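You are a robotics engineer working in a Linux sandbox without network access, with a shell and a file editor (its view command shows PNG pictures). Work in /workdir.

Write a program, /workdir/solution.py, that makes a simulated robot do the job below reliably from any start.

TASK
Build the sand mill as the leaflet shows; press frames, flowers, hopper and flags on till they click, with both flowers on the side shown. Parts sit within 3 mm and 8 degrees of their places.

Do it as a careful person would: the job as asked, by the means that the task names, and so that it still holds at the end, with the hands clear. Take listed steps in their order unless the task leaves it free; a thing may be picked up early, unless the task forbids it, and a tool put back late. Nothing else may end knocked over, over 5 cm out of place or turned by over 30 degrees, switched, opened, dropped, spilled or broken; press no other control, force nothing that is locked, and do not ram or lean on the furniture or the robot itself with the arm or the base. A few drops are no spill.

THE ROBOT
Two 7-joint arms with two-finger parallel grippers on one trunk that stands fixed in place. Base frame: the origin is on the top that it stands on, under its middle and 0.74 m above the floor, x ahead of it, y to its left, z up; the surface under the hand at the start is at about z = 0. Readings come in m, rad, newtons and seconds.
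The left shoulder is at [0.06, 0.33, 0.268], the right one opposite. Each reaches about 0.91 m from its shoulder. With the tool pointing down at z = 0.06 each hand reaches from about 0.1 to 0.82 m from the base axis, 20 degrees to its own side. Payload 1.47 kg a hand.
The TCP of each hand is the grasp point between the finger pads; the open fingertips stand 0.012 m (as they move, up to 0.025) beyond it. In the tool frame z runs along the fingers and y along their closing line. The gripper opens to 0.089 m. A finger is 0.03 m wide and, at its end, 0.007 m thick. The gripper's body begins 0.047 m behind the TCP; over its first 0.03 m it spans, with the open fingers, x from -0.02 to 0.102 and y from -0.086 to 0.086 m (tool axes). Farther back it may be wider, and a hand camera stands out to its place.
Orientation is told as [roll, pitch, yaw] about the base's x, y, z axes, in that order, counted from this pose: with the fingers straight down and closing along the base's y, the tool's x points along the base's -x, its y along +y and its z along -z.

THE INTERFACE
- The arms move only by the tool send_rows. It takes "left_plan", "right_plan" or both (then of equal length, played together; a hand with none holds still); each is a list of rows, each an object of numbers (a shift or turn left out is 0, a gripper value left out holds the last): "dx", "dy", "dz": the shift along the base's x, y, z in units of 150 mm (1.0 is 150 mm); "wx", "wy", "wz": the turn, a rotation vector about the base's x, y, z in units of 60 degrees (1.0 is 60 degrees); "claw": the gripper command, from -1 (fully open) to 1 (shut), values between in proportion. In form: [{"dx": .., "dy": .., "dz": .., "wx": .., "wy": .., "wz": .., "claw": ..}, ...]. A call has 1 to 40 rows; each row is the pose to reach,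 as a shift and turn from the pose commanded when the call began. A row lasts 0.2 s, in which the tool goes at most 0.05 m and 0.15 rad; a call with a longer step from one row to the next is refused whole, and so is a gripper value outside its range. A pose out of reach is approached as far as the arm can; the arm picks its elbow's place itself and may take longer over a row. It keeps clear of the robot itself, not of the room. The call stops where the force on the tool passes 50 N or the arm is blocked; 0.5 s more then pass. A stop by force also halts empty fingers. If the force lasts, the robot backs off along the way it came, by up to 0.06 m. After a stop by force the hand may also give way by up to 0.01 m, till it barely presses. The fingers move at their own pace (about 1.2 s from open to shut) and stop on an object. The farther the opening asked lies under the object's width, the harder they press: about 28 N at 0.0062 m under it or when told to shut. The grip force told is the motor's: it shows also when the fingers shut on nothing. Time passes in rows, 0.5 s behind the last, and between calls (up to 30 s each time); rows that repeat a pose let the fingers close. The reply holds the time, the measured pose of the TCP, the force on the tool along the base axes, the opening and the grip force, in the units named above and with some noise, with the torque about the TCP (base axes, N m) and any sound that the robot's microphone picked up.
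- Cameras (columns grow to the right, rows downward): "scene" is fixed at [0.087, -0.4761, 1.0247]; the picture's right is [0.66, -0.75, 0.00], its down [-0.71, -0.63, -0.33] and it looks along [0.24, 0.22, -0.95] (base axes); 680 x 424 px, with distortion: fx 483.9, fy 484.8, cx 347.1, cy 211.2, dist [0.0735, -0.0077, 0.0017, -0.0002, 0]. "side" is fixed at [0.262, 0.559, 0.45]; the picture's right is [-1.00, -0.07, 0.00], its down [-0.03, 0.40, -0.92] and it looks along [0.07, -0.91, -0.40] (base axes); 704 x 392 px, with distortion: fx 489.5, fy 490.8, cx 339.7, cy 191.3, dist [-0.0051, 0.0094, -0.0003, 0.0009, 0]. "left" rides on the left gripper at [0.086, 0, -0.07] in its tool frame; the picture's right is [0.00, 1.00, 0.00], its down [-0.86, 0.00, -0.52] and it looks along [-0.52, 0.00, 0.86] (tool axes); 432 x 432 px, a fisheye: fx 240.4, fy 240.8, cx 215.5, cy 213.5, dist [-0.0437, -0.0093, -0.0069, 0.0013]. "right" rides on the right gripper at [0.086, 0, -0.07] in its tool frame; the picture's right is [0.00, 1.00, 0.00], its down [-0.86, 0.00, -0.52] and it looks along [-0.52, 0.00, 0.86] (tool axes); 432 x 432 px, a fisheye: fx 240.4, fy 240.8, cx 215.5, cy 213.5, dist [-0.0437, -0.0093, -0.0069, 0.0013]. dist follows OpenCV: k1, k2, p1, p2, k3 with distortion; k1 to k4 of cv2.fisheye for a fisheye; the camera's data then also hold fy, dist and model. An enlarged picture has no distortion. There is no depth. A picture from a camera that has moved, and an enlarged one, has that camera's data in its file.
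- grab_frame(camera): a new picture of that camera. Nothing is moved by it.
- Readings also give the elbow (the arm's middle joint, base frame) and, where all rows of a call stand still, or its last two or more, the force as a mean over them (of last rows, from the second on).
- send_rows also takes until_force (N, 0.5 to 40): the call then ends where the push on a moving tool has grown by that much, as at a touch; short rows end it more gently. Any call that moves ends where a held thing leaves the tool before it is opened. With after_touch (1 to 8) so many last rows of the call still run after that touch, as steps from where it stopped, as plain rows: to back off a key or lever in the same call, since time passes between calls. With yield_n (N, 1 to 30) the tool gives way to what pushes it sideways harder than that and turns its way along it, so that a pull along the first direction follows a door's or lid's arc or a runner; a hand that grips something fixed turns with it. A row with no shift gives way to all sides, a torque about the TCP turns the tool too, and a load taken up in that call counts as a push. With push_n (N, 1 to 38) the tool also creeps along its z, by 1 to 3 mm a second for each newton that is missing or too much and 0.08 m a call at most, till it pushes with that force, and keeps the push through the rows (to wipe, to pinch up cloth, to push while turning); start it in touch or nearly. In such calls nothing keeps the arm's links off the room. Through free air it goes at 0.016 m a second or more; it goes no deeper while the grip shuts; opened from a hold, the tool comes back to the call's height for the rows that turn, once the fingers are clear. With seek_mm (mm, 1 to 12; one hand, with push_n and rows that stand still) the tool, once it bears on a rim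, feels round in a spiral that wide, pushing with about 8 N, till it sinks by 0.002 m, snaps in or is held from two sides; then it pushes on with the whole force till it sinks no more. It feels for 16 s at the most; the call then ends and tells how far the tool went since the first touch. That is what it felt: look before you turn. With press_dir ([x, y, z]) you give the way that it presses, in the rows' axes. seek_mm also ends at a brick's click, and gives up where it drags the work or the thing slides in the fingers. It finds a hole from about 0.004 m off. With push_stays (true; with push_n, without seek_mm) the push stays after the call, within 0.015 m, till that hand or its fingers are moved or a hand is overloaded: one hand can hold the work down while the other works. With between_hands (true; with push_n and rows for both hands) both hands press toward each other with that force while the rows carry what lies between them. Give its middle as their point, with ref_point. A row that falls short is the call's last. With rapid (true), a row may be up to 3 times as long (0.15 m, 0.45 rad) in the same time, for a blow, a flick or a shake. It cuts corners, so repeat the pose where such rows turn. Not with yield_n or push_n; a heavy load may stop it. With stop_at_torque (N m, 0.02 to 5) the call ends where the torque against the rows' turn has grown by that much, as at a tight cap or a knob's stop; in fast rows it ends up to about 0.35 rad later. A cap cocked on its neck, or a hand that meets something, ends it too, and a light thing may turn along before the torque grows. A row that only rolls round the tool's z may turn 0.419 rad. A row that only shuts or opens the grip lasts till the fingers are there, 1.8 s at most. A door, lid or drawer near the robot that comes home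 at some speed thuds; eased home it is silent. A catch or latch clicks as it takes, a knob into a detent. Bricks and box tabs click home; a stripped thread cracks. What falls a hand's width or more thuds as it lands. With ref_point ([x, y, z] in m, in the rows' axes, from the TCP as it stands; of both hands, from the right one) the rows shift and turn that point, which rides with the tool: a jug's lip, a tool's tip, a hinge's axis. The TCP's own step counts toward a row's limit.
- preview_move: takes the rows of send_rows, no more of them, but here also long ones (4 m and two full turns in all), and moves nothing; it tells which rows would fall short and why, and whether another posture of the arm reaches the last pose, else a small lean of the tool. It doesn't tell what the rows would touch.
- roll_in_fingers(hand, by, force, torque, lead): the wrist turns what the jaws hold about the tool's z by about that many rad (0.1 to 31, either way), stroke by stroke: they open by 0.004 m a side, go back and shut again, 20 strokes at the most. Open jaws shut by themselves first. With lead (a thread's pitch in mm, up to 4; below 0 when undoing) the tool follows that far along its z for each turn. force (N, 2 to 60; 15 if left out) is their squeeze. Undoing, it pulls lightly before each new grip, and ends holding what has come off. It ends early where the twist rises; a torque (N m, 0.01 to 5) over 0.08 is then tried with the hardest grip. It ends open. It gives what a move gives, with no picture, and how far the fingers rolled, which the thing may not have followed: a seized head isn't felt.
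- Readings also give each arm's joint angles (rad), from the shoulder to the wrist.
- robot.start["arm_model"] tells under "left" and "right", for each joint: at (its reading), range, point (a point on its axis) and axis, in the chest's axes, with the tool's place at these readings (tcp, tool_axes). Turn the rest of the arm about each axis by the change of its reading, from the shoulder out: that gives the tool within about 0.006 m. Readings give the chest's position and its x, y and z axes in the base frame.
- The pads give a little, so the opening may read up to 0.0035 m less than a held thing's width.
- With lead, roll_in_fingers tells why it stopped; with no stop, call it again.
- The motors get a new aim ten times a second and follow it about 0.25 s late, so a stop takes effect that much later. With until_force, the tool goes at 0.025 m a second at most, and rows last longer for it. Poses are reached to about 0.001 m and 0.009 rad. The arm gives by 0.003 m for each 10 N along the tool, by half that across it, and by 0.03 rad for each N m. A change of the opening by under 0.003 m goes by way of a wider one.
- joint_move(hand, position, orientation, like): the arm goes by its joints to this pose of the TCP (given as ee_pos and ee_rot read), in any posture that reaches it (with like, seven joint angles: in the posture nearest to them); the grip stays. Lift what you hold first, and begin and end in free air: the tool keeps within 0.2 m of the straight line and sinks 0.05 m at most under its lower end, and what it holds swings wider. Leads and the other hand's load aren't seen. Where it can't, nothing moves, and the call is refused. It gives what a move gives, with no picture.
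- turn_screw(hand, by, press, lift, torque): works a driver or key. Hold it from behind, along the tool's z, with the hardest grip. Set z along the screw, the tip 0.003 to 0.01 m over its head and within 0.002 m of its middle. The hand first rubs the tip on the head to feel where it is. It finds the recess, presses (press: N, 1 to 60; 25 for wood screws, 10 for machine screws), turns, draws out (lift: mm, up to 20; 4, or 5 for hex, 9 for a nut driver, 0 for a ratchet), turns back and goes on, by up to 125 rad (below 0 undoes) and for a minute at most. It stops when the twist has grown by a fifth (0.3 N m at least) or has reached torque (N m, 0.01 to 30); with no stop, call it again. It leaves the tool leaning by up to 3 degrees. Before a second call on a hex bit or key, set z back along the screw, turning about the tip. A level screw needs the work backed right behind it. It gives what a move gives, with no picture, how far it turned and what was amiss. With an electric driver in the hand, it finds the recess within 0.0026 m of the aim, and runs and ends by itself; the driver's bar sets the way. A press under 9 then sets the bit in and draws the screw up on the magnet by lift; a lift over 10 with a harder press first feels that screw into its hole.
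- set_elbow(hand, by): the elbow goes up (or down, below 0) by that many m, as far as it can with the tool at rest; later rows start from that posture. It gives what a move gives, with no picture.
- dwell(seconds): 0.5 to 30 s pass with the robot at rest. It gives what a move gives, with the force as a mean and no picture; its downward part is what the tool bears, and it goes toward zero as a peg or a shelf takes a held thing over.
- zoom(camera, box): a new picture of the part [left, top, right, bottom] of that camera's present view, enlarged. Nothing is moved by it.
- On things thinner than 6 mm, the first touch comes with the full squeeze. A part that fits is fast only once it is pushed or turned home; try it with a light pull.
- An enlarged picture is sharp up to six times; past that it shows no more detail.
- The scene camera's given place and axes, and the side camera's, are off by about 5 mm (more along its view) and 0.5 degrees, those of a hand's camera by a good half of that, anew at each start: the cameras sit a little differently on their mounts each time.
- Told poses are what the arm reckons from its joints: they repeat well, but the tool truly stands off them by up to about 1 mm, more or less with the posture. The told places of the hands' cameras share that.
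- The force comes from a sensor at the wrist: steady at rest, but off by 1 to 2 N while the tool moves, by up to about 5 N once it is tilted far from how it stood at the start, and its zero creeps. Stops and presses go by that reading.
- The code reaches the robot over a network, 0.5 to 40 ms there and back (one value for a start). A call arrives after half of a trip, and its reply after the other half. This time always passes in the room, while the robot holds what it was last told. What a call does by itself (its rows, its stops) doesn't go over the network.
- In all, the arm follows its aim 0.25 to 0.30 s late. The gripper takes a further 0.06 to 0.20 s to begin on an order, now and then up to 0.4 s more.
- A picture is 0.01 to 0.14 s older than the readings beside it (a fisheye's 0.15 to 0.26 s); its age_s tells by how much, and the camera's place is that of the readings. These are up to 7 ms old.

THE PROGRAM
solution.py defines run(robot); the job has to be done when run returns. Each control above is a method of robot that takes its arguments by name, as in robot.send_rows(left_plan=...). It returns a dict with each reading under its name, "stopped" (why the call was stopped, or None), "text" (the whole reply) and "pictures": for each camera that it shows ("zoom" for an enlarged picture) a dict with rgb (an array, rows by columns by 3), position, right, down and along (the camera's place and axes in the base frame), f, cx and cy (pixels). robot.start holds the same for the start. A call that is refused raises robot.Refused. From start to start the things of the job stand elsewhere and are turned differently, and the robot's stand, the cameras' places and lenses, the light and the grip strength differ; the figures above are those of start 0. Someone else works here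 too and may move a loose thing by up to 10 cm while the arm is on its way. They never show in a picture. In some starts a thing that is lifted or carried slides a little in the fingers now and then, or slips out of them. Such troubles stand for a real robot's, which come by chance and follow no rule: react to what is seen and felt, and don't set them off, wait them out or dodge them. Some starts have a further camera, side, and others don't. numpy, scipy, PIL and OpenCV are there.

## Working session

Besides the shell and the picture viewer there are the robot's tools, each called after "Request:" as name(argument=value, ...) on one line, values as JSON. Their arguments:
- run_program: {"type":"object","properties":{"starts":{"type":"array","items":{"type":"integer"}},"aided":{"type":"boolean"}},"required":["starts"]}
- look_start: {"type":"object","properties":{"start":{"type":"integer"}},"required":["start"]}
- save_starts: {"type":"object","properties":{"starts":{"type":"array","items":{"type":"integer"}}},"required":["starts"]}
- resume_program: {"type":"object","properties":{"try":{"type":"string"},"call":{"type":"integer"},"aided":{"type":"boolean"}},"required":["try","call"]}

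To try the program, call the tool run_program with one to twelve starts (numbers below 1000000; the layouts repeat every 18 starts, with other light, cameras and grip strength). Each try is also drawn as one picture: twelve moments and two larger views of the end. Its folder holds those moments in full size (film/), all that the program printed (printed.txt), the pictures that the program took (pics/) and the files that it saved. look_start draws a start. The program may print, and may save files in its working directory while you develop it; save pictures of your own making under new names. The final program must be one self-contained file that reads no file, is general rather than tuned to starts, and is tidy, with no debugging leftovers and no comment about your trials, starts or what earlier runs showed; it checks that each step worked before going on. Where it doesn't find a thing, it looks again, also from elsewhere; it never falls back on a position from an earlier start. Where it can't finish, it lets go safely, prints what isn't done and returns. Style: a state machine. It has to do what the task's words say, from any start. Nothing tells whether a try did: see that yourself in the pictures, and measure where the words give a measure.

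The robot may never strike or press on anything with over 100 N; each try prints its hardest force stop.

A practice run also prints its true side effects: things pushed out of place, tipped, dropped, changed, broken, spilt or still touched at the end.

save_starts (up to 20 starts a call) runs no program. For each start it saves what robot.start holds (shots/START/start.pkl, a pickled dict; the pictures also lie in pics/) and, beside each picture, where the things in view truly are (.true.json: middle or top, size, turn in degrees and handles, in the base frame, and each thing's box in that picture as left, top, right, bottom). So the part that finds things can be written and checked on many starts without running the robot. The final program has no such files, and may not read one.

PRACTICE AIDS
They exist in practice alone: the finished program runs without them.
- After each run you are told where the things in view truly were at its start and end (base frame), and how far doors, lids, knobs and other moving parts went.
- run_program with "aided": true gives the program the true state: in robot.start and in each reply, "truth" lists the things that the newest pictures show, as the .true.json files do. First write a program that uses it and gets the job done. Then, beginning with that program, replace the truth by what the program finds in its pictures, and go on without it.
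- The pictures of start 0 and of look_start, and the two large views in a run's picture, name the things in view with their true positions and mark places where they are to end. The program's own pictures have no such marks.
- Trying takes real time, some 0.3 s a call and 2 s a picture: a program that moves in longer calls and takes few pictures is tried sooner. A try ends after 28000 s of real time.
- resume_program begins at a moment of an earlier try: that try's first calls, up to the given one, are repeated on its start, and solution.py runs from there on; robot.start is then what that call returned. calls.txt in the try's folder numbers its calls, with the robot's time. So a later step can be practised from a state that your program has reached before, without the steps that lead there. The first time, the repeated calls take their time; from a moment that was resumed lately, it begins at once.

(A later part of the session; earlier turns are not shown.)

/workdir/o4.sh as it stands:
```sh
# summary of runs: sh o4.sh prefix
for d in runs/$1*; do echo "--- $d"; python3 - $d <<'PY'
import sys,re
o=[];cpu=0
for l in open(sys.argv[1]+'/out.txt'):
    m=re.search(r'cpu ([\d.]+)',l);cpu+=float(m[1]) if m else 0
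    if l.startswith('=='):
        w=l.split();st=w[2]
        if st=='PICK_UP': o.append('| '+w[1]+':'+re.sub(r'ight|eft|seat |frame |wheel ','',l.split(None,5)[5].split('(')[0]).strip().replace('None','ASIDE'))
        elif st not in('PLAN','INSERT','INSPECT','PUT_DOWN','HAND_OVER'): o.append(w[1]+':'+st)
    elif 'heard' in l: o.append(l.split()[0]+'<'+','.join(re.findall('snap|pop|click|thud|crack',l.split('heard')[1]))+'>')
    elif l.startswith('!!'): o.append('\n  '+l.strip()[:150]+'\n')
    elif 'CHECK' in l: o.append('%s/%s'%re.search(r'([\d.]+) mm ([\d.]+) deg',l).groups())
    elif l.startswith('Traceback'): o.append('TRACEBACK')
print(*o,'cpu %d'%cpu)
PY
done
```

Request:
run_program(starts=[11,0,8,16])

```text
start 11: the program ran to its end; ended at 1123 s after 764 calls; force stops 0; side effects: none; picture: runs/037_start11/film.png
truly, at the start (base frame, m): green mill base middle [0.315, -0.055, 0.014], turned -87.0 degrees; white mill floor middle [0.184, -0.161, 0.008], turned -100.0 degrees; purple mill roof middle [0.357, -0.218, 0.008], turned -6.0 degrees; yellow mill wheel middle [0.291, 0.095, 0.031], turned -175.0 degrees; orange mill wheel middle [0.215, 0.213, 0.023], turned -160.0 degrees; red toy spade middle [0.39, -0.362, 0.053], turned -90.0 degrees; blue toy rake middle [0.39, -0.428, 0.048], turned -90.0 degrees; white sieve middle [0.436, -0.135, 0.014], turned -66.0 degrees; tall blue frame middle [0.395, 0.24, 0.055], turned -90.0 degrees; short teal frame middle [0.395, 0.19, 0.046], turned -90.0 degrees; tall blue frame middle [0.395, 0.14, 0.055], turned -90.0 degrees; short teal frame middle [0.395, 0.09, 0.046], turned -90.0 degrees; pink flower middle [0.31, -0.366, 0.03], turned -105.0 degrees; yellow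 flag middle [0.488, -0.081, 0.004], turned -30.0 degrees; pink flower middle [0.27, -0.428, 0.03], turned -90.0 degrees; yellow flag middle [0.3, -0.254, 0.004], turned 38.0 degrees
truly, at the end (base frame, m): green mill base middle [0.314, -0.053, 0.014], turned -87.0 degrees; white mill floor middle [0.314, -0.052, 0.104], turned -86.0 degrees; purple mill roof middle [0.314, -0.053, 0.178], turned -86.0 degrees; yellow mill wheel middle [0.314, -0.059, 0.056], turned 3.0 degrees; orange mill wheel middle [0.315, -0.059, 0.139], turned -177.0 degrees; red toy spade middle [0.351, 0.011, 0.053], turned -87.0 degrees; blue toy rake middle [0.357, -0.112, 0.048], turned 95.0 degrees; white sieve middle [0.315, -0.052, 0.226], turned 11.0 degrees; tall blue frame middle [0.313, -0.023, 0.055], turned -86.0 degrees; short teal frame middle [0.312, -0.022, 0.137], turned -86.0 degrees; tall blue frame middle [0.316, -0.083, 0.055], turned -86.0 degrees; short teal frame middle [0.316, -0.082, 0.137], turned -86.0 degrees; pink flower middle [0.316, -0.099, 0.056], turned 3.0 degrees; yellow flag middle [0.322, -0.01, 0.214], turned -87.0 degrees; pink flower middle [0.317, -0.099, 0.139], turned -175.0 degrees; yellow flag middle [0.327, -0.094, 0.214], turned -88.0 degrees
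PICK_UP: seen from close by, the flower needs another grasp
PICK_UP: seen from close by, the flag needs another grasp
PICK_UP: seen from close by, the flag needs another grasp
PRESS_HOME: 4 of the joints are still open
PRESS_HOME: 4 of the joints are still open
PRESS_HOME: 4 of the joints are still open
Not done: 4 of the joints did not click

start 0: the program ran to its end; ended at 1200 s after 813 calls; force stops 0; side effects: none; picture: runs/037_start0/film.png
truly, at the start (base frame, m): green mill base middle [0.35, -0.245, 0.014], turned -89.0 degrees; white mill floor middle [0.265, -0.455, 0.008], turned -90.0 degrees; purple mill roof middle [0.382, -0.444, 0.008], turned 57.0 degrees; yellow mill wheel middle [0.153, -0.165, 0.031], turned 173.0 degrees; orange mill wheel middle [0.269, 0.058, 0.023], turned 180.0 degrees; red toy spade middle [0.39, -0.562, 0.053], turned -90.0 degrees; blue toy rake middle [0.39, -0.628, 0.048], turned -90.0 degrees; white sieve middle [0.208, -0.321, 0.014], turned -178.0 degrees; tall blue frame middle [0.395, 0.04, 0.055], turned -90.0 degrees; short teal frame middle [0.395, -0.01, 0.046], turned -90.0 degrees; tall blue frame middle [0.395, -0.06, 0.055], turned -90.0 degrees; short teal frame middle [0.395, -0.11, 0.046], turned -90.0 degrees; pink flower middle [0.326, -0.595, 0.03], turned -84.0 degrees; yellow flag middle [0.209, -0.373, 0.005], turned 18.0 degrees; pink flower middle [0.27, -0.613, 0.03], turned -90.0 degrees; yellow flag middle [0.307, -0.336, 0.007], turned -8.0 degrees
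truly, at the end (base frame, m): green mill base middle [0.352, -0.248, 0.014], turned -87.0 degrees; white mill floor middle [0.351, -0.247, 0.104], turned 93.0 degrees; purple mill roof middle [0.351, -0.248, 0.178], turned 93.0 degrees; yellow mill wheel middle [0.352, -0.253, 0.056], turned -178.0 degrees; orange mill wheel middle [0.352, -0.253, 0.139], turned -177.0 degrees; red toy spade middle [0.389, -0.184, 0.053], turned -89.0 degrees; blue toy rake middle [0.394, -0.307, 0.048], turned 94.0 degrees; white sieve middle [0.352, -0.247, 0.226], turned -175.0 degrees; tall blue frame middle [0.353, -0.278, 0.055], turned -87.0 degrees; short teal frame middle [0.352, -0.277, 0.138], turned -87.0 degrees; tall blue frame middle [0.35, -0.218, 0.055], turned -87.0 degrees; short teal frame middle [0.35, -0.217, 0.137], turned -87.0 degrees; pink flower middle [0.354, -0.293, 0.139], turned -177.0 degrees; yellow flag middle [0.363, -0.289, 0.214], turned -87.0 degrees; pink flower middle [0.353, -0.293, 0.056], turned -178.0 degrees; yellow flag middle [0.358, -0.204, 0.214], turned -83.0 degrees
PICK_UP: the flower is not where it was expected
PICK_UP: the fingers met something on their way to the flower
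PICK_UP: the flower is not where it was expected
PRESS_HOME: 2 of the joints are still open
PRESS_HOME: 4 of the joints are still open
PRESS_HOME: 3 of the joints are still open
Not done: 3 of the joints did not click

start 8: the program ran to its end; ended at 1194 s after 774 calls; force stops 0; side effects: none; picture: runs/037_start8/film.png
truly, at the start (base frame, m): green mill base middle [0.36, -0.091, 0.014], turned -142.0 degrees; white mill floor middle [0.297, -0.266, 0.008], turned -93.0 degrees; purple mill roof middle [0.149, -0.026, 0.008], turned 5.0 degrees; yellow mill wheel middle [0.282, 0.066, 0.031], turned -175.0 degrees; orange mill wheel middle [0.251, 0.262, 0.023], turned 157.0 degrees; red toy spade middle [0.39, -0.362, 0.053], turned -90.0 degrees; blue toy rake middle [0.39, -0.428, 0.048], turned -90.0 degrees; white sieve middle [0.503, 0.184, 0.014], turned -96.0 degrees; tall blue frame middle [0.395, 0.24, 0.055], turned -90.0 degrees; short teal frame middle [0.395, 0.19, 0.046], turned -90.0 degrees; tall blue frame middle [0.395, 0.14, 0.055], turned -90.0 degrees; short teal frame middle [0.395, 0.09, 0.046], turned -90.0 degrees; pink flower middle [0.285, -0.368, 0.03], turned -85.0 degrees; yellow flag middle [0.159, -0.237, 0.004], turned -164.0 degrees; pink flower middle [0.27, -0.428, 0.03], turned -90.0 degrees; yellow flag middle [0.232, -0.383, 0.016], turned -37.0 degrees
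truly, at the end (base frame, m): green mill base middle [0.318, -0.091, 0.014], turned -90.0 degrees; white mill floor middle [0.317, -0.091, 0.104], turned -90.0 degrees; purple mill roof middle [0.317, -0.091, 0.178], turned -90.0 degrees; yellow mill wheel middle [0.318, -0.098, 0.056], turned -180.0 degrees; orange mill wheel middle [0.318, -0.097, 0.139], turned -180.0 degrees; red toy spade middle [0.358, -0.029, 0.053], turned -92.0 degrees; blue toy rake middle [0.358, -0.153, 0.048], turned 92.0 degrees; white sieve middle [0.503, 0.184, 0.014], turned -96.0 degrees; tall blue frame middle [0.318, -0.061, 0.055], turned -90.0 degrees; short teal frame middle [0.317, -0.061, 0.138], turned -90.0 degrees; tall blue frame middle [0.318, -0.121, 0.055], turned -90.0 degrees; short teal frame middle [0.317, -0.121, 0.138], turned -90.0 degrees; pink flower middle [0.318, -0.138, 0.056], turned 0.0 degrees; yellow flag middle [0.327, -0.05, 0.214], turned -93.0 degrees; pink flower middle [0.318, -0.137, 0.139], turned 176.0 degrees; yellow flag middle [0.307, -0.133, 0.214], turned 88.0 degrees
PICK_UP: the left hand was stopped: stopped in row 5 (left hand): the held thing left the tool; the commanded pose is now the measured one
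INSPECT: the orange wheel is not where it was expected
PICK_UP: seen from close by, the flag needs another grasp
PICK_UP: the flag is not where it was expected
PICK_UP: the sieve is not where it was expected
SURVEY: the right arm was stopped: stopped (right hand): the arm was blocked (forearm on something outside); the commanded pose is now the measured one
Not done: the sieve is not in its place
Not done: 2 of the joints did not click

start 16: the program ran to its end; ended at 1165 s after 791 calls; force stops 0; side effects: none; picture: runs/037_start16/film.png
truly, at the start (base frame, m): green mill base middle [0.306, -0.065, 0.014], turned -70.0 degrees; white mill floor middle [0.179, -0.265, 0.008], turned -18.0 degrees; purple mill roof middle [0.356, -0.246, 0.008], turned -83.0 degrees; yellow mill wheel middle [0.224, 0.114, 0.031], turned -172.0 degrees; orange mill wheel middle [0.213, 0.244, 0.023], turned -150.0 degrees; red toy spade middle [0.39, -0.362, 0.053], turned -90.0 degrees; blue toy rake middle [0.39, -0.428, 0.048], turned -90.0 degrees; white sieve middle [0.458, -0.042, 0.014], turned -76.0 degrees; tall blue frame middle [0.395, 0.24, 0.055], turned -90.0 degrees; short teal frame middle [0.395, 0.19, 0.046], turned -90.0 degrees; tall blue frame middle [0.395, 0.14, 0.055], turned -90.0 degrees; short teal frame middle [0.395, 0.09, 0.046], turned -90.0 degrees; pink flower middle [0.27, -0.362, 0.03], turned -90.0 degrees; yellow flag middle [0.276, -0.218, 0.015], turned 169.0 degrees; pink flower middle [0.324, -0.413, 0.03], turned -85.0 degrees; yellow flag middle [0.363, -0.305, 0.015], turned 113.0 degrees
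truly, at the end (base frame, m): green mill base middle [0.319, -0.062, 0.014], turned -90.0 degrees; white mill floor middle [0.318, -0.062, 0.104], turned -89.0 degrees; purple mill roof middle [0.318, -0.062, 0.178], turned -90.0 degrees; yellow mill wheel middle [0.319, -0.069, 0.056], turned -180.0 degrees; orange mill wheel middle [0.318, -0.068, 0.139], turned -179.0 degrees; red toy spade middle [0.359, -0.001, 0.053], turned -93.0 degrees; blue toy rake middle [0.359, -0.125, 0.048], turned 92.0 degrees; white sieve middle [0.458, -0.042, 0.014], turned -76.0 degrees; tall blue frame middle [0.318, -0.032, 0.055], turned -90.0 degrees; short teal frame middle [0.319, -0.092, 0.138], turned -89.0 degrees; tall blue frame middle [0.319, -0.092, 0.055], turned -90.0 degrees; short teal frame middle [0.318, -0.032, 0.138], turned -90.0 degrees; pink flower middle [0.319, -0.109, 0.056], turned 0.0 degrees; yellow flag middle [0.305, 0.122, 0.004], turned 161.0 degrees; pink flower middle [0.319, -0.109, 0.139], turned 1.0 degrees; yellow flag middle [0.328, -0.103, 0.214], turned -82.0 degrees
SURVEY: not found: rake
PICK_UP: the flower is not where it was expected
PICK_UP: the rake is not where it was expected
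HAND_OVER: the fingers met something on their way to the flag
HAND_OVER: the fingers met something on their way to the flag
HAND_OVER: the fingers met something on their way to the flag
Not done: the flag is not in its place
Not done: the sieve is not in its place
Not done: 2 of the joints did not click
```

```bash
cd /workdir; ls -la --time-style=full-iso runs/037_*/solution.py runs/037_*/out.txt; wc -l src/*.py
```

```text
-rw-r--r-- 1 agent agent  84612 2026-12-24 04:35:25.454014766 +0000 runs/037_start0/out.txt
-rw-r--r-- 1 agent agent 125457 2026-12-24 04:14:05.399182972 +0000 runs/037_start0/solution.py
-rw-r--r-- 1 agent agent  80537 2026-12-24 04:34:23.382017553 +0000 runs/037_start11/out.txt
-rw-r--r-- 1 agent agent 125457 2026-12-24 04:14:03.266763903 +0000 runs/037_start11/solution.py
-rw-r--r-- 1 agent agent  79113 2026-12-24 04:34:24.558017500 +0000 runs/037_start16/out.txt
-rw-r--r-- 1 agent agent 125457 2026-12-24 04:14:06.008482592 +0000 runs/037_start16/solution.py
-rw-r--r-- 1 agent agent  79914 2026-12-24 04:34:37.598016915 +0000 runs/037_start8/out.txt
-rw-r--r-- 1 agent agent 125457 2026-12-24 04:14:06.753414949 +0000 runs/037_start8/solution.py
   102 src/a_geom.py
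    96 src/b_mesh.py
   165 src/c_parts.py
   256 src/d_view.py
   200 src/e_arm.py
   200 src/f_hand.py
   233 src/g_find.py
   120 src/h_world.py
   171 src/i_move.py
    96 src/j_grasp.py
   308 src/k_plan.py
   199 src/l_look.py
   302 src/m_job.py
  2448 total
```

```bash
cd /workdir; sh o4.sh 037 | grep -v "Not done" | cut -c1-220 | head -150
```

```text
--- runs/037_start0
0:SURVEY | 58:flag r ASIDE | 78:blue r 1 #107<snap> #108<pop> 0.9/0.3 | 113:blue r 2 #141<snap> 0.3/0.2 | 147:yellow l 3 0.7/0.3 | 179:floor r 4 0.6/0.1 | 208:teal r 5 #232<snap> 0.1/0.2 | 238:teal r 6 #264<snap,pop> 0.2
  !! PICK_UP: the flower is not where it was expected
 379:RECOVER 380:SURVEY | 413:flower r 10 
  !! PICK_UP: the fingers met something on their way to the flower
 420:RECOVER | 421:flower r 10 
  !! PICK_UP: the flower is not where it was expected
 427:RECOVER 428:SURVEY | 456:flower r 10 0.3/0.7 #490<snap> 1.8/0.3 | 498:rake r 11 2.1/2.4 | 529:spade r 12 1.2/0.4 | 559:hopper r 13 #586<snap> 0.2/0.3 | 592:flag l 14 HO 0.3/0.5 #643<snap> 0.5/2.4 | 650:flag r 15 HO 
  !! PRESS_HOME: 2 of the joints are still open
 761:RECOVER 761:PRESS_HOME 0.1/0.1 #776<pop,pop> #782<snap> #783<pop> 
  !! PRESS_HOME: 4 of the joints are still open
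 786:RECOVER 786:PRESS_HOME 0.2/0.1 #797<snap> #798<pop,snap> #799<pop> #806<snap,snap,snap> #807<pop,pop,pop,snap> #808<pop> #810<snap> 
  !! PRESS_HOME: 3 of the joints are still open
 811:FINISH 
 cpu 145
--- runs/037_start11
0:SURVEY | 59:blue l 1 #87<snap> 0.5/0.2 | 93:blue l 2 #121<snap> 1.1/0.3 | 127:yellow r 3 0.5/0.1 | 158:floor l 4 0.3/0.3 | 189:teal l 5 #213<pop> #214<snap> #215<pop> 0.1/0.1 | 220:teal r 6 #247<snap> 0.2/0.2 | 253:ora
  !! PICK_UP: seen from close by, the flower needs another grasp
 366:RECOVER | 367:flower l ASIDE | 388:flower r 10 0.2/1.3 #426<snap> 0.9/0.3 | 434:rake r 11 1.6/1.9 | 464:spade r 12 1.1/0.3 | 493:hopper r 13 #519<snap> 0.2/0.3 | 525:flag l 14 HO 
  !! PICK_UP: seen from close by, the flag needs another grasp
 532:RECOVER | 533:flag l 14 HO 0.8/0.1 #584<snap> 0.7/0.5 | 591:flag r 15 HO 
  !! PICK_UP: seen from close by, the flag needs another grasp
 597:RECOVER | 598:flag r 15 HO 0.7/0.1 #646<snap> 0.5/0.4 | 653:sieve r 16 0.4/0.7 683:PRESS_HOME 0.5/0.1 #700<pop,pop> 
  !! PRESS_HOME: 4 of the joints are still open
 710:RECOVER 710:PRESS_HOME 0.1/0.1 #726<snap> #727<pop> 
  !! PRESS_HOME: 4 of the joints are still open
 736:RECOVER 736:PRESS_HOME 0.2/0.2 #747<snap> #749<pop,snap> #750<pop> #755<snap> #756<pop> 
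  !! PRESS_HOME: 4 of the joints are still open
 761:FINISH 
 cpu 147
--- runs/037_start16
0:SURVEY 
  !! SURVEY: not found: rake
 60:RECOVER 60:SURVEY | 121:base r 0 | 141:blue l 1 #168<snap> 0.3/0.3 | 174:blue l 2 #202<snap> 0.4/0.3 | 208:yellow r 3 0.8/0.0 | 240:floor l 4 0.4/0.8 | 271:teal l 5 #296<snap,pop,pop> 0.2/0.2 | 302:teal l 6 #328<snap
  !! PICK_UP: the flower is not where it was expected
 445:RECOVER 446:SURVEY | 478:flower r ASIDE | 497:flower r 10 1.3/0.7 #533<snap> 1.4/1.5 | 541:rake r 11 
  !! PICK_UP: the rake is not where it was expected
 547:RECOVER 548:SURVEY | 580:rake r 11 0.5/1.8 | 608:spade r 12 1.6/1.8 | 640:hopper l 13 #669<snap> 0.4/0.3 | 675:flag l 14 HO 0.5/0.4 #726<snap> 0.5/2.6 | 733:flag r 15 HO 
  !! HAND_OVER: the fingers met something on their way to the flag
 755:RECOVER 
  !! HAND_OVER: the fingers met something on their way to the flag
 765:RECOVER 
  !! HAND_OVER: the fingers met something on their way to the flag
 775:FINISH 
 
 
 cpu 139
--- runs/037_start8
0:SURVEY | 57:base l 0 | 75:blue l 1 #105<snap> 0.4/0.3 | 111:blue l 2 #139<snap> 0.3/0.1 | 145:yellow r 3 0.7/0.2 | 178:floor l 4 
  !! PICK_UP: the left hand was stopped: stopped in row 5 (left hand): the held thing left the tool; the commanded pose is now the measured one
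 189:RECOVER 191:SURVEY | 219:floor l 4 0.6/0.3 | 250:teal l 5 #276<pop,snap,pop> 0.2/0.1 | 282:teal r 6 #313<snap> 0.4/0.3 | 319:orange r 7 0.6/0.2 | 347:roof l 8 0.6/0.3 | 381:flower r 9 0.3/0.6 #419<snap> 1.1/0.5 | 42
  !! INSPECT: the orange wheel is not where it was expected
 471:RECOVER 471:SURVEY | 496:rake r 11 1.7/1.9 | 525:spade r 12 0.9/2.2 | 555:hopper r 13 #584<snap,pop,pop> 0.1/0.1 | 590:flag l 14 HO 
  !! PICK_UP: seen from close by, the flag needs another grasp
 597:RECOVER | 598:flag l 14 HO 0.9/0.3 #648<snap> #649<snap> 0.2/0.6 | 655:flag r 15 HO 
  !! PICK_UP: the flag is not where it was expected
 661:RECOVER 662:SURVEY | 691:flag r 15 HO 0.6/0.2 #746<snap,snap> 0.5/0.9 | 753:sieve l 16 
  !! PICK_UP: the sieve is not where it was expected
 759:RECOVER 760:SURVEY 
  !! SURVEY: the right arm was stopped: stopped (right hand): the arm was blocked (forearm on something outside); the commanded pose is now the measured
 769:FINISH 
 
 cpu 170
```

```bash
cd /workdir; cat src/m_job.py
```

```text
# ---------------------------------------------------------------------------
# The job
# ---------------------------------------------------------------------------

MOST_TROUBLES = 24


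class State(Enum):
    SURVEY = auto()
    PLAN = auto()
    PICK_UP = auto()
    HAND_OVER = auto()
    PUT_DOWN = auto()
    INSERT = auto()
    INSPECT = auto()
    PRESS_HOME = auto()
    RECOVER = auto()
    FINISH = auto()


class Job:
    """The state machine. Each state's method does its step, checks it and returns the next state."""

    def __init__(self, robot):
        self.rig = Rig(robot)
        self.hands = self.rig.hands
        self.world = World([hand.first_view for hand in self.hands] + [View(robot.start["pictures"]["scene"], Camera())])
        self.eyes = Eyes(self.rig, self.world)
        self.errand = None
        self.troubles = 0

    def run(self, state):
        while state:
            try:
                state = getattr(self, state.name.lower())()
            except Trouble as trouble:
                print(f"{state.name}: {trouble}")
                self.troubles += 1
                self.eyes.stale |= isinstance(trouble, Lost)
                state = State.RECOVER if self.troubles < MOST_TROUBLES else State.FINISH

    # Steps that the states share

    def open_joints(self):
        return max(0, sum(seat.filled and seat.clicks for seat in self.world.seats) - self.rig.clicks)

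    def with_load(self):
        """The next state while a hand holds the errand's part."""
        if self.errand.failures > 2:
            self.errand.seat = None
        if self.errand.seat is None or self.errand.part.kind is BASE:
            return State.PUT_DOWN
        return State.HAND_OVER if self.errand.handed_over else State.INSERT

    def enter(self, hand, poses):
        """Go to the first of the poses, to work along the others."""
        path = reach(self.world, hand, poses)
        hand.exit = poses[0]
        return path

    def leave(self, hand, step=10 * MM):
        hand.glide(hand.exit, step)
        hand.exit = None

    def close_on(self, hand, part, grasp):
        """Feel in to the grasp and shut the fingers on the part."""
        tool = part.pose @ grasp.tool
        hand.glide(backed(tool, 40 * MM))
        if hand.feel(tool, 4, 3 * MM) > 3 * MM:
            raise Trouble(f"the fingers met something on their way to the {part.kind.name}")
        hand.grip(0)
        if not grasp.closed_at(hand.width):
            hand.grip(grasp.opening)
            raise Trouble(f"the fingers did not close on the {part.kind.name}")
        hand.load, hand.hold = part, inv(hand.pose) @ part.pose

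    def let_go(self, hand, opening, back=BACK):
        hand.grip(opening)
        hand.load, hand.exit = None, backed(hand.pose, back)
        hand.lift_off(opening)
        self.leave(hand)

    def back_up(self, hand, seat):
        """Set a hand's shut fingertips where they hold the mill against the push on a seat."""
        tool = Planner(self.world, self.hands, None).backing(hand, seat)
        hand.grip(0)
        self.enter(hand, [backed(tool), tool])
        hand.glide(backed(tool, 30 * MM))
        tool = self.eyes.inspect(hand, seat.bearers[0])[1] @ inv(self.world.site) @ tool
        hand.glide(backed(tool, 6 * MM), 5 * MM)
        hand.glide(tool, 0.7 * MM)
        return hand

    def press(self, hand, way, most, done, backer=None, rocking=()):
        """Press along the way without drifting, ever harder, till it is done or the force is at its most.

        A backer holds still against the push. With the most force, the hand also tries the rocking shifts.
        """
        sides = {hand: way, backer: -way} if backer else {hand: way}
        self.rig.call("dwell", seconds=0.5)
        starts, zero, force, depth = {h: h.aim for h in sides}, hand.force, 0.0, 0.0
        rocking = list(rocking)
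        for _ in range(14 + len(rocking)):
            at_most = force > 0.9 * most
            if done() or depth > 7 * MM or at_most and not rocking:
                break
            load, onward = min(1.35 * force + 1.2, most), way * (depth + 0.4 * MM) + (rocking.pop() if at_most else 0)
            self.rig.step({h: h.bearing(moved(starts[h], onward * (h is hand)), side * load) for h, side in sides.items()})
            force, depth = max(0.0, (zero - hand.force) @ way), gap(starts[hand], hand.pose)[0] @ way

    # The states

    def survey(self):
        self.eyes.survey()
        world = self.world
        if any(hand.load for hand in self.hands):
            return self.with_load()
        if not world.mill:
            base = next(part for part in world.loose if part.kind is BASE)
            world.site = choose_site(world, self.hands, base)
            if world.site is base.pose:
                world.loose.remove(base)
                world.seats[0].filled = True
        return State.PLAN

    def plan(self):
        if not self.world.open_seats:
            return State.PRESS_HOME
        self.errand = next_errand(self.world, self.hands)
        return State.PICK_UP

    def pick_up(self):
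        part, hand, grasp = self.errand.part, self.errand.hand, self.errand.grasp
        planner = Planner(self.world, self.hands, part)
        tool, lift = part.pose @ grasp.tool, planner.lift()
        hand.grip(grasp.opening)
        self.enter(hand, [backed(tool), tool, moved(tool, lift)])
        planned = part.pose
        self.eyes.locate(hand, part)
        part.pose = part.kind.nearest_twin(part.pose, planned)
        grasp = min(grasp.twins(part), key=lambda twin: norm(gap(tool, part.pose @ twin.tool)[1]))
        if not planner.fits(part.pose @ grasp.tool, grasp, lift):
            raise Trouble(f"seen from close by, the {part.kind.name} needs another grasp")
        self.close_on(hand, part, grasp)
        self.world.loose.remove(part)
        hand.exit = moved(hand.aim, lift)
        hand.glide(moved(hand.aim, 25 * MM * EZ), 5 * MM)
        self.leave(hand, 20 * MM)
        return self.with_load()

    def hand_over(self):
        part, giver, taker = self.errand.part, self.errand.hand, self.errand.hand.other
        planner = Planner(self.world, self.hands, part)
        given = replace(self.errand.grasp, tool=inv(giver.hold))
        meeting = planner.meeting(giver, given, planner.takings(taker, self.errand.seat))
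        if not meeting:
            raise Trouble(f"the hands cannot meet with the {part.kind.name}")
        grasp, part.pose = meeting
        giving, taking = part.pose @ given.tool, part.pose @ grasp.tool
        taker.grip(grasp.opening)
        reach(self.world, giver, [giving, backed(giving, 1.5 * BACK)])
        self.enter(taker, [backed(taking, 1.5 * BACK)])
        taker.glide(backed(taking, 45 * MM))
        part.pose = self.eyes.offered(taker)
        self.close_on(taker, part, grasp)
        self.errand = replace(self.errand, hand=taker, grasp=grasp, handed_over=False)
        taker.exit = None
        self.let_go(giver, given.opening, 1.5 * BACK)
        return State.INSERT

    def put_down(self):
        part, hand, seat = self.errand.part, self.errand.hand, self.errand.seat
        grasp = replace(self.errand.grasp, tool=inv(hand.hold))
        part.pose = hand.pose @ hand.hold
        goal = self.world.site if seat else Planner(self.world, self.hands, part).spot(hand, grasp)
        if goal is None:
            raise Trouble(f"there is no place to put the {part.kind.name} down")
        tool = goal @ grasp.tool
        self.enter(hand, [moved(tool, HOVER * EZ), tool, backed(tool)])
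        hand.feel(moved(tool, -1 * MM * EZ), 3, 2 * MM)
        part.pose = laid_down(part.kind, hand.pose @ hand.hold)
        part.asides += 1
        self.world.loose.append(part)
        self.let_go(hand, grasp.opening)
        self.eyes.locate(hand, part)
        if seat:
            self.world.loose.remove(part)
            self.world.site, seat.filled = part.pose, True
        return State.PLAN

    def insert(self):
        world, hand, seat = self.world, self.errand.hand, self.errand.seat
        grasp = replace(self.errand.grasp, tool=inv(hand.hold))
        goal = Planner(world, self.hands, hand.load).placing(hand, self.errand.grasp, seat)[1]
        if goal is None:
            raise Trouble(f"the {hand.name} hand cannot get the {seat.kind.name} to its seat")
        site, way = world.site, world.way_out(seat)
        seat.local = inv(site) @ goal

        def tool(out):
            return moved(site @ seat.local, way * out) @ inv(hand.hold)

        path = self.enter(hand, [tool(seat.free + HOVER), tool(0), backed(tool(0))])
        pieces = [(seat.kind, moved(goal, way * seat.free))] + [world.seated(bearer).piece for bearer in seat.bearers[-2:]]
        self.eyes.watch(hand.other, pieces, hand.balls(path))
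        for out in (15 * MM, 4 * MM):
            hand.glide(tool(seat.free + out), 5 * MM)
            site = self.eyes.sight(hand, seat, site)
        backer = self.back_up(hand.other, seat) if seat.backed else None
        hand.glide(tool(seat.free + 2 * MM), 1 * MM)
        hand.exit, snaps = tool(seat.free + HOVER), self.rig.snaps
        if hand.feel(tool(seat.drop or 2 * MM)) > 1.5 * MM:
            raise Trouble(f"the {seat.kind.name} caught on its way in")
        if seat.clicks:
            self.press(hand, -way, 17, lambda: self.rig.snaps > snaps, backer if seat.kind is FLOWER else None)
        if seat.kind is FLOWER:
            self.rig.step({hand: hand.pose, backer: backer.pose})
        seat.filled = True
        self.let_go(hand, grasp.opening)
        if backer:
            self.leave(backer)
        return State.INSPECT

    def inspect(self):
        seat = self.errand.seat
        part, site = self.eyes.inspect(self.errand.hand, seat)
        off, angle = seat.kind.miss(part.pose, site @ seat.local)
        if seat.bearers[0].kind is BASE:
            self.world.site = laid_down(BASE, site)
        if off > 2.8 * MM or angle > 7 * DEG:
            self.world.loose.append(part)
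            seat.filled = False
            raise Trouble(f"the {seat.kind.name} sits {off / MM:.1f} mm and {angle / DEG:.0f} degrees off")
        return State.PLAN

    def press_home(self):
        """Joints of the tower that came open under later work are pressed shut through the hopper's rim."""
        if not self.open_joints():
            return State.FINISH
        world, opening = self.world, 45 * MM
        seat = next(seat for seat in world.seats if seat.kind is HOPPER)
        above_rim = shift(z=49.5 * MM + tip_reach(opening))
        planner = Planner(world, self.hands, None)
        options = [(planner.strain(hand, [backed(tool), tool]) + RANDOM.random() / 2, hand, tool) for hand in self.hands
                   for tool in world.seated(seat).pose @ above_rim @ ROOF.twins @ TOOL_DOWN]
        _, hand, tool = min(options, key=lambda option: option[0])
        hand.grip(opening)
        self.enter(hand, [backed(tool), tool])
        hand.glide(backed(tool, 25 * MM))
        tool = moved(tool, gap(world.seated(seat).pose, self.eyes.inspect(hand, seat)[0].pose)[0])
        hand.glide(backed(tool, 4 * MM), 5 * MM)
        hand.glide(tool, 1 * MM)
        rocking = np.array([(0, 0), (0, -1), (0, 1), (-1, 0), (1, 0)]) * MM @ world.site[:3, :2].T
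        self.press(hand, -EZ, 40, lambda: not self.open_joints(), rocking=rocking)
        hand.lift_off(opening + 4 * MM)
        self.leave(hand)
        if self.open_joints():
            raise Trouble(f"{self.open_joints()} of the joints are still open")
        return State.FINISH

    def recover(self):
        """Get the hands out, then try again, put the load down or look the table over."""
        for hand in self.hands:
            if hand.load and not self.errand.grasp.closed_at(hand.width):
                hand.load, self.eyes.stale = None, True
                hand.grip(self.errand.grasp.opening)
            if hand.exit is not None:
                hand.exit, way_out = None, hand.exit
                hand.glide(way_out, 10 * MM)
        if self.errand:
            self.errand.part.setbacks += (self.errand,)
        if not any(hand.load for hand in self.hands):
            return State.SURVEY if self.eyes.stale else State.PLAN
        self.errand.failures += 1
        if self.errand.failures % 2 == 0 and self.eyes.stale:
            return State.SURVEY
        return self.with_load()

    def finish(self):
        """Lay down what is still held, take the hands clear and tell what is left undone."""
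        for hand in self.hands:
            with contextlib.suppress(Trouble):
                if hand.exit is not None:
                    self.leave(hand)
                if hand.load:
                    self.errand.seat = None
                    self.put_down()
            with contextlib.suppress(Trouble):
                if hand.load:
                    hand.feel(moved(hand.aim, -hand.aim[2, 3] * EZ), step=5 * MM)
                    self.let_go(hand, hand.width + 10 * MM)
                if self.world.site is not None:
                    visit(self.world, hand, perches(self.world, hand))
        for seat in self.world.open_seats:
            print(f"Not done: the {seat.kind.name} is not in its place")
        if self.open_joints():
            print(f"Not done: {self.open_joints()} of the joints did not click")
        return None


def run(robot):
    Job(robot).run(State.SURVEY)
```

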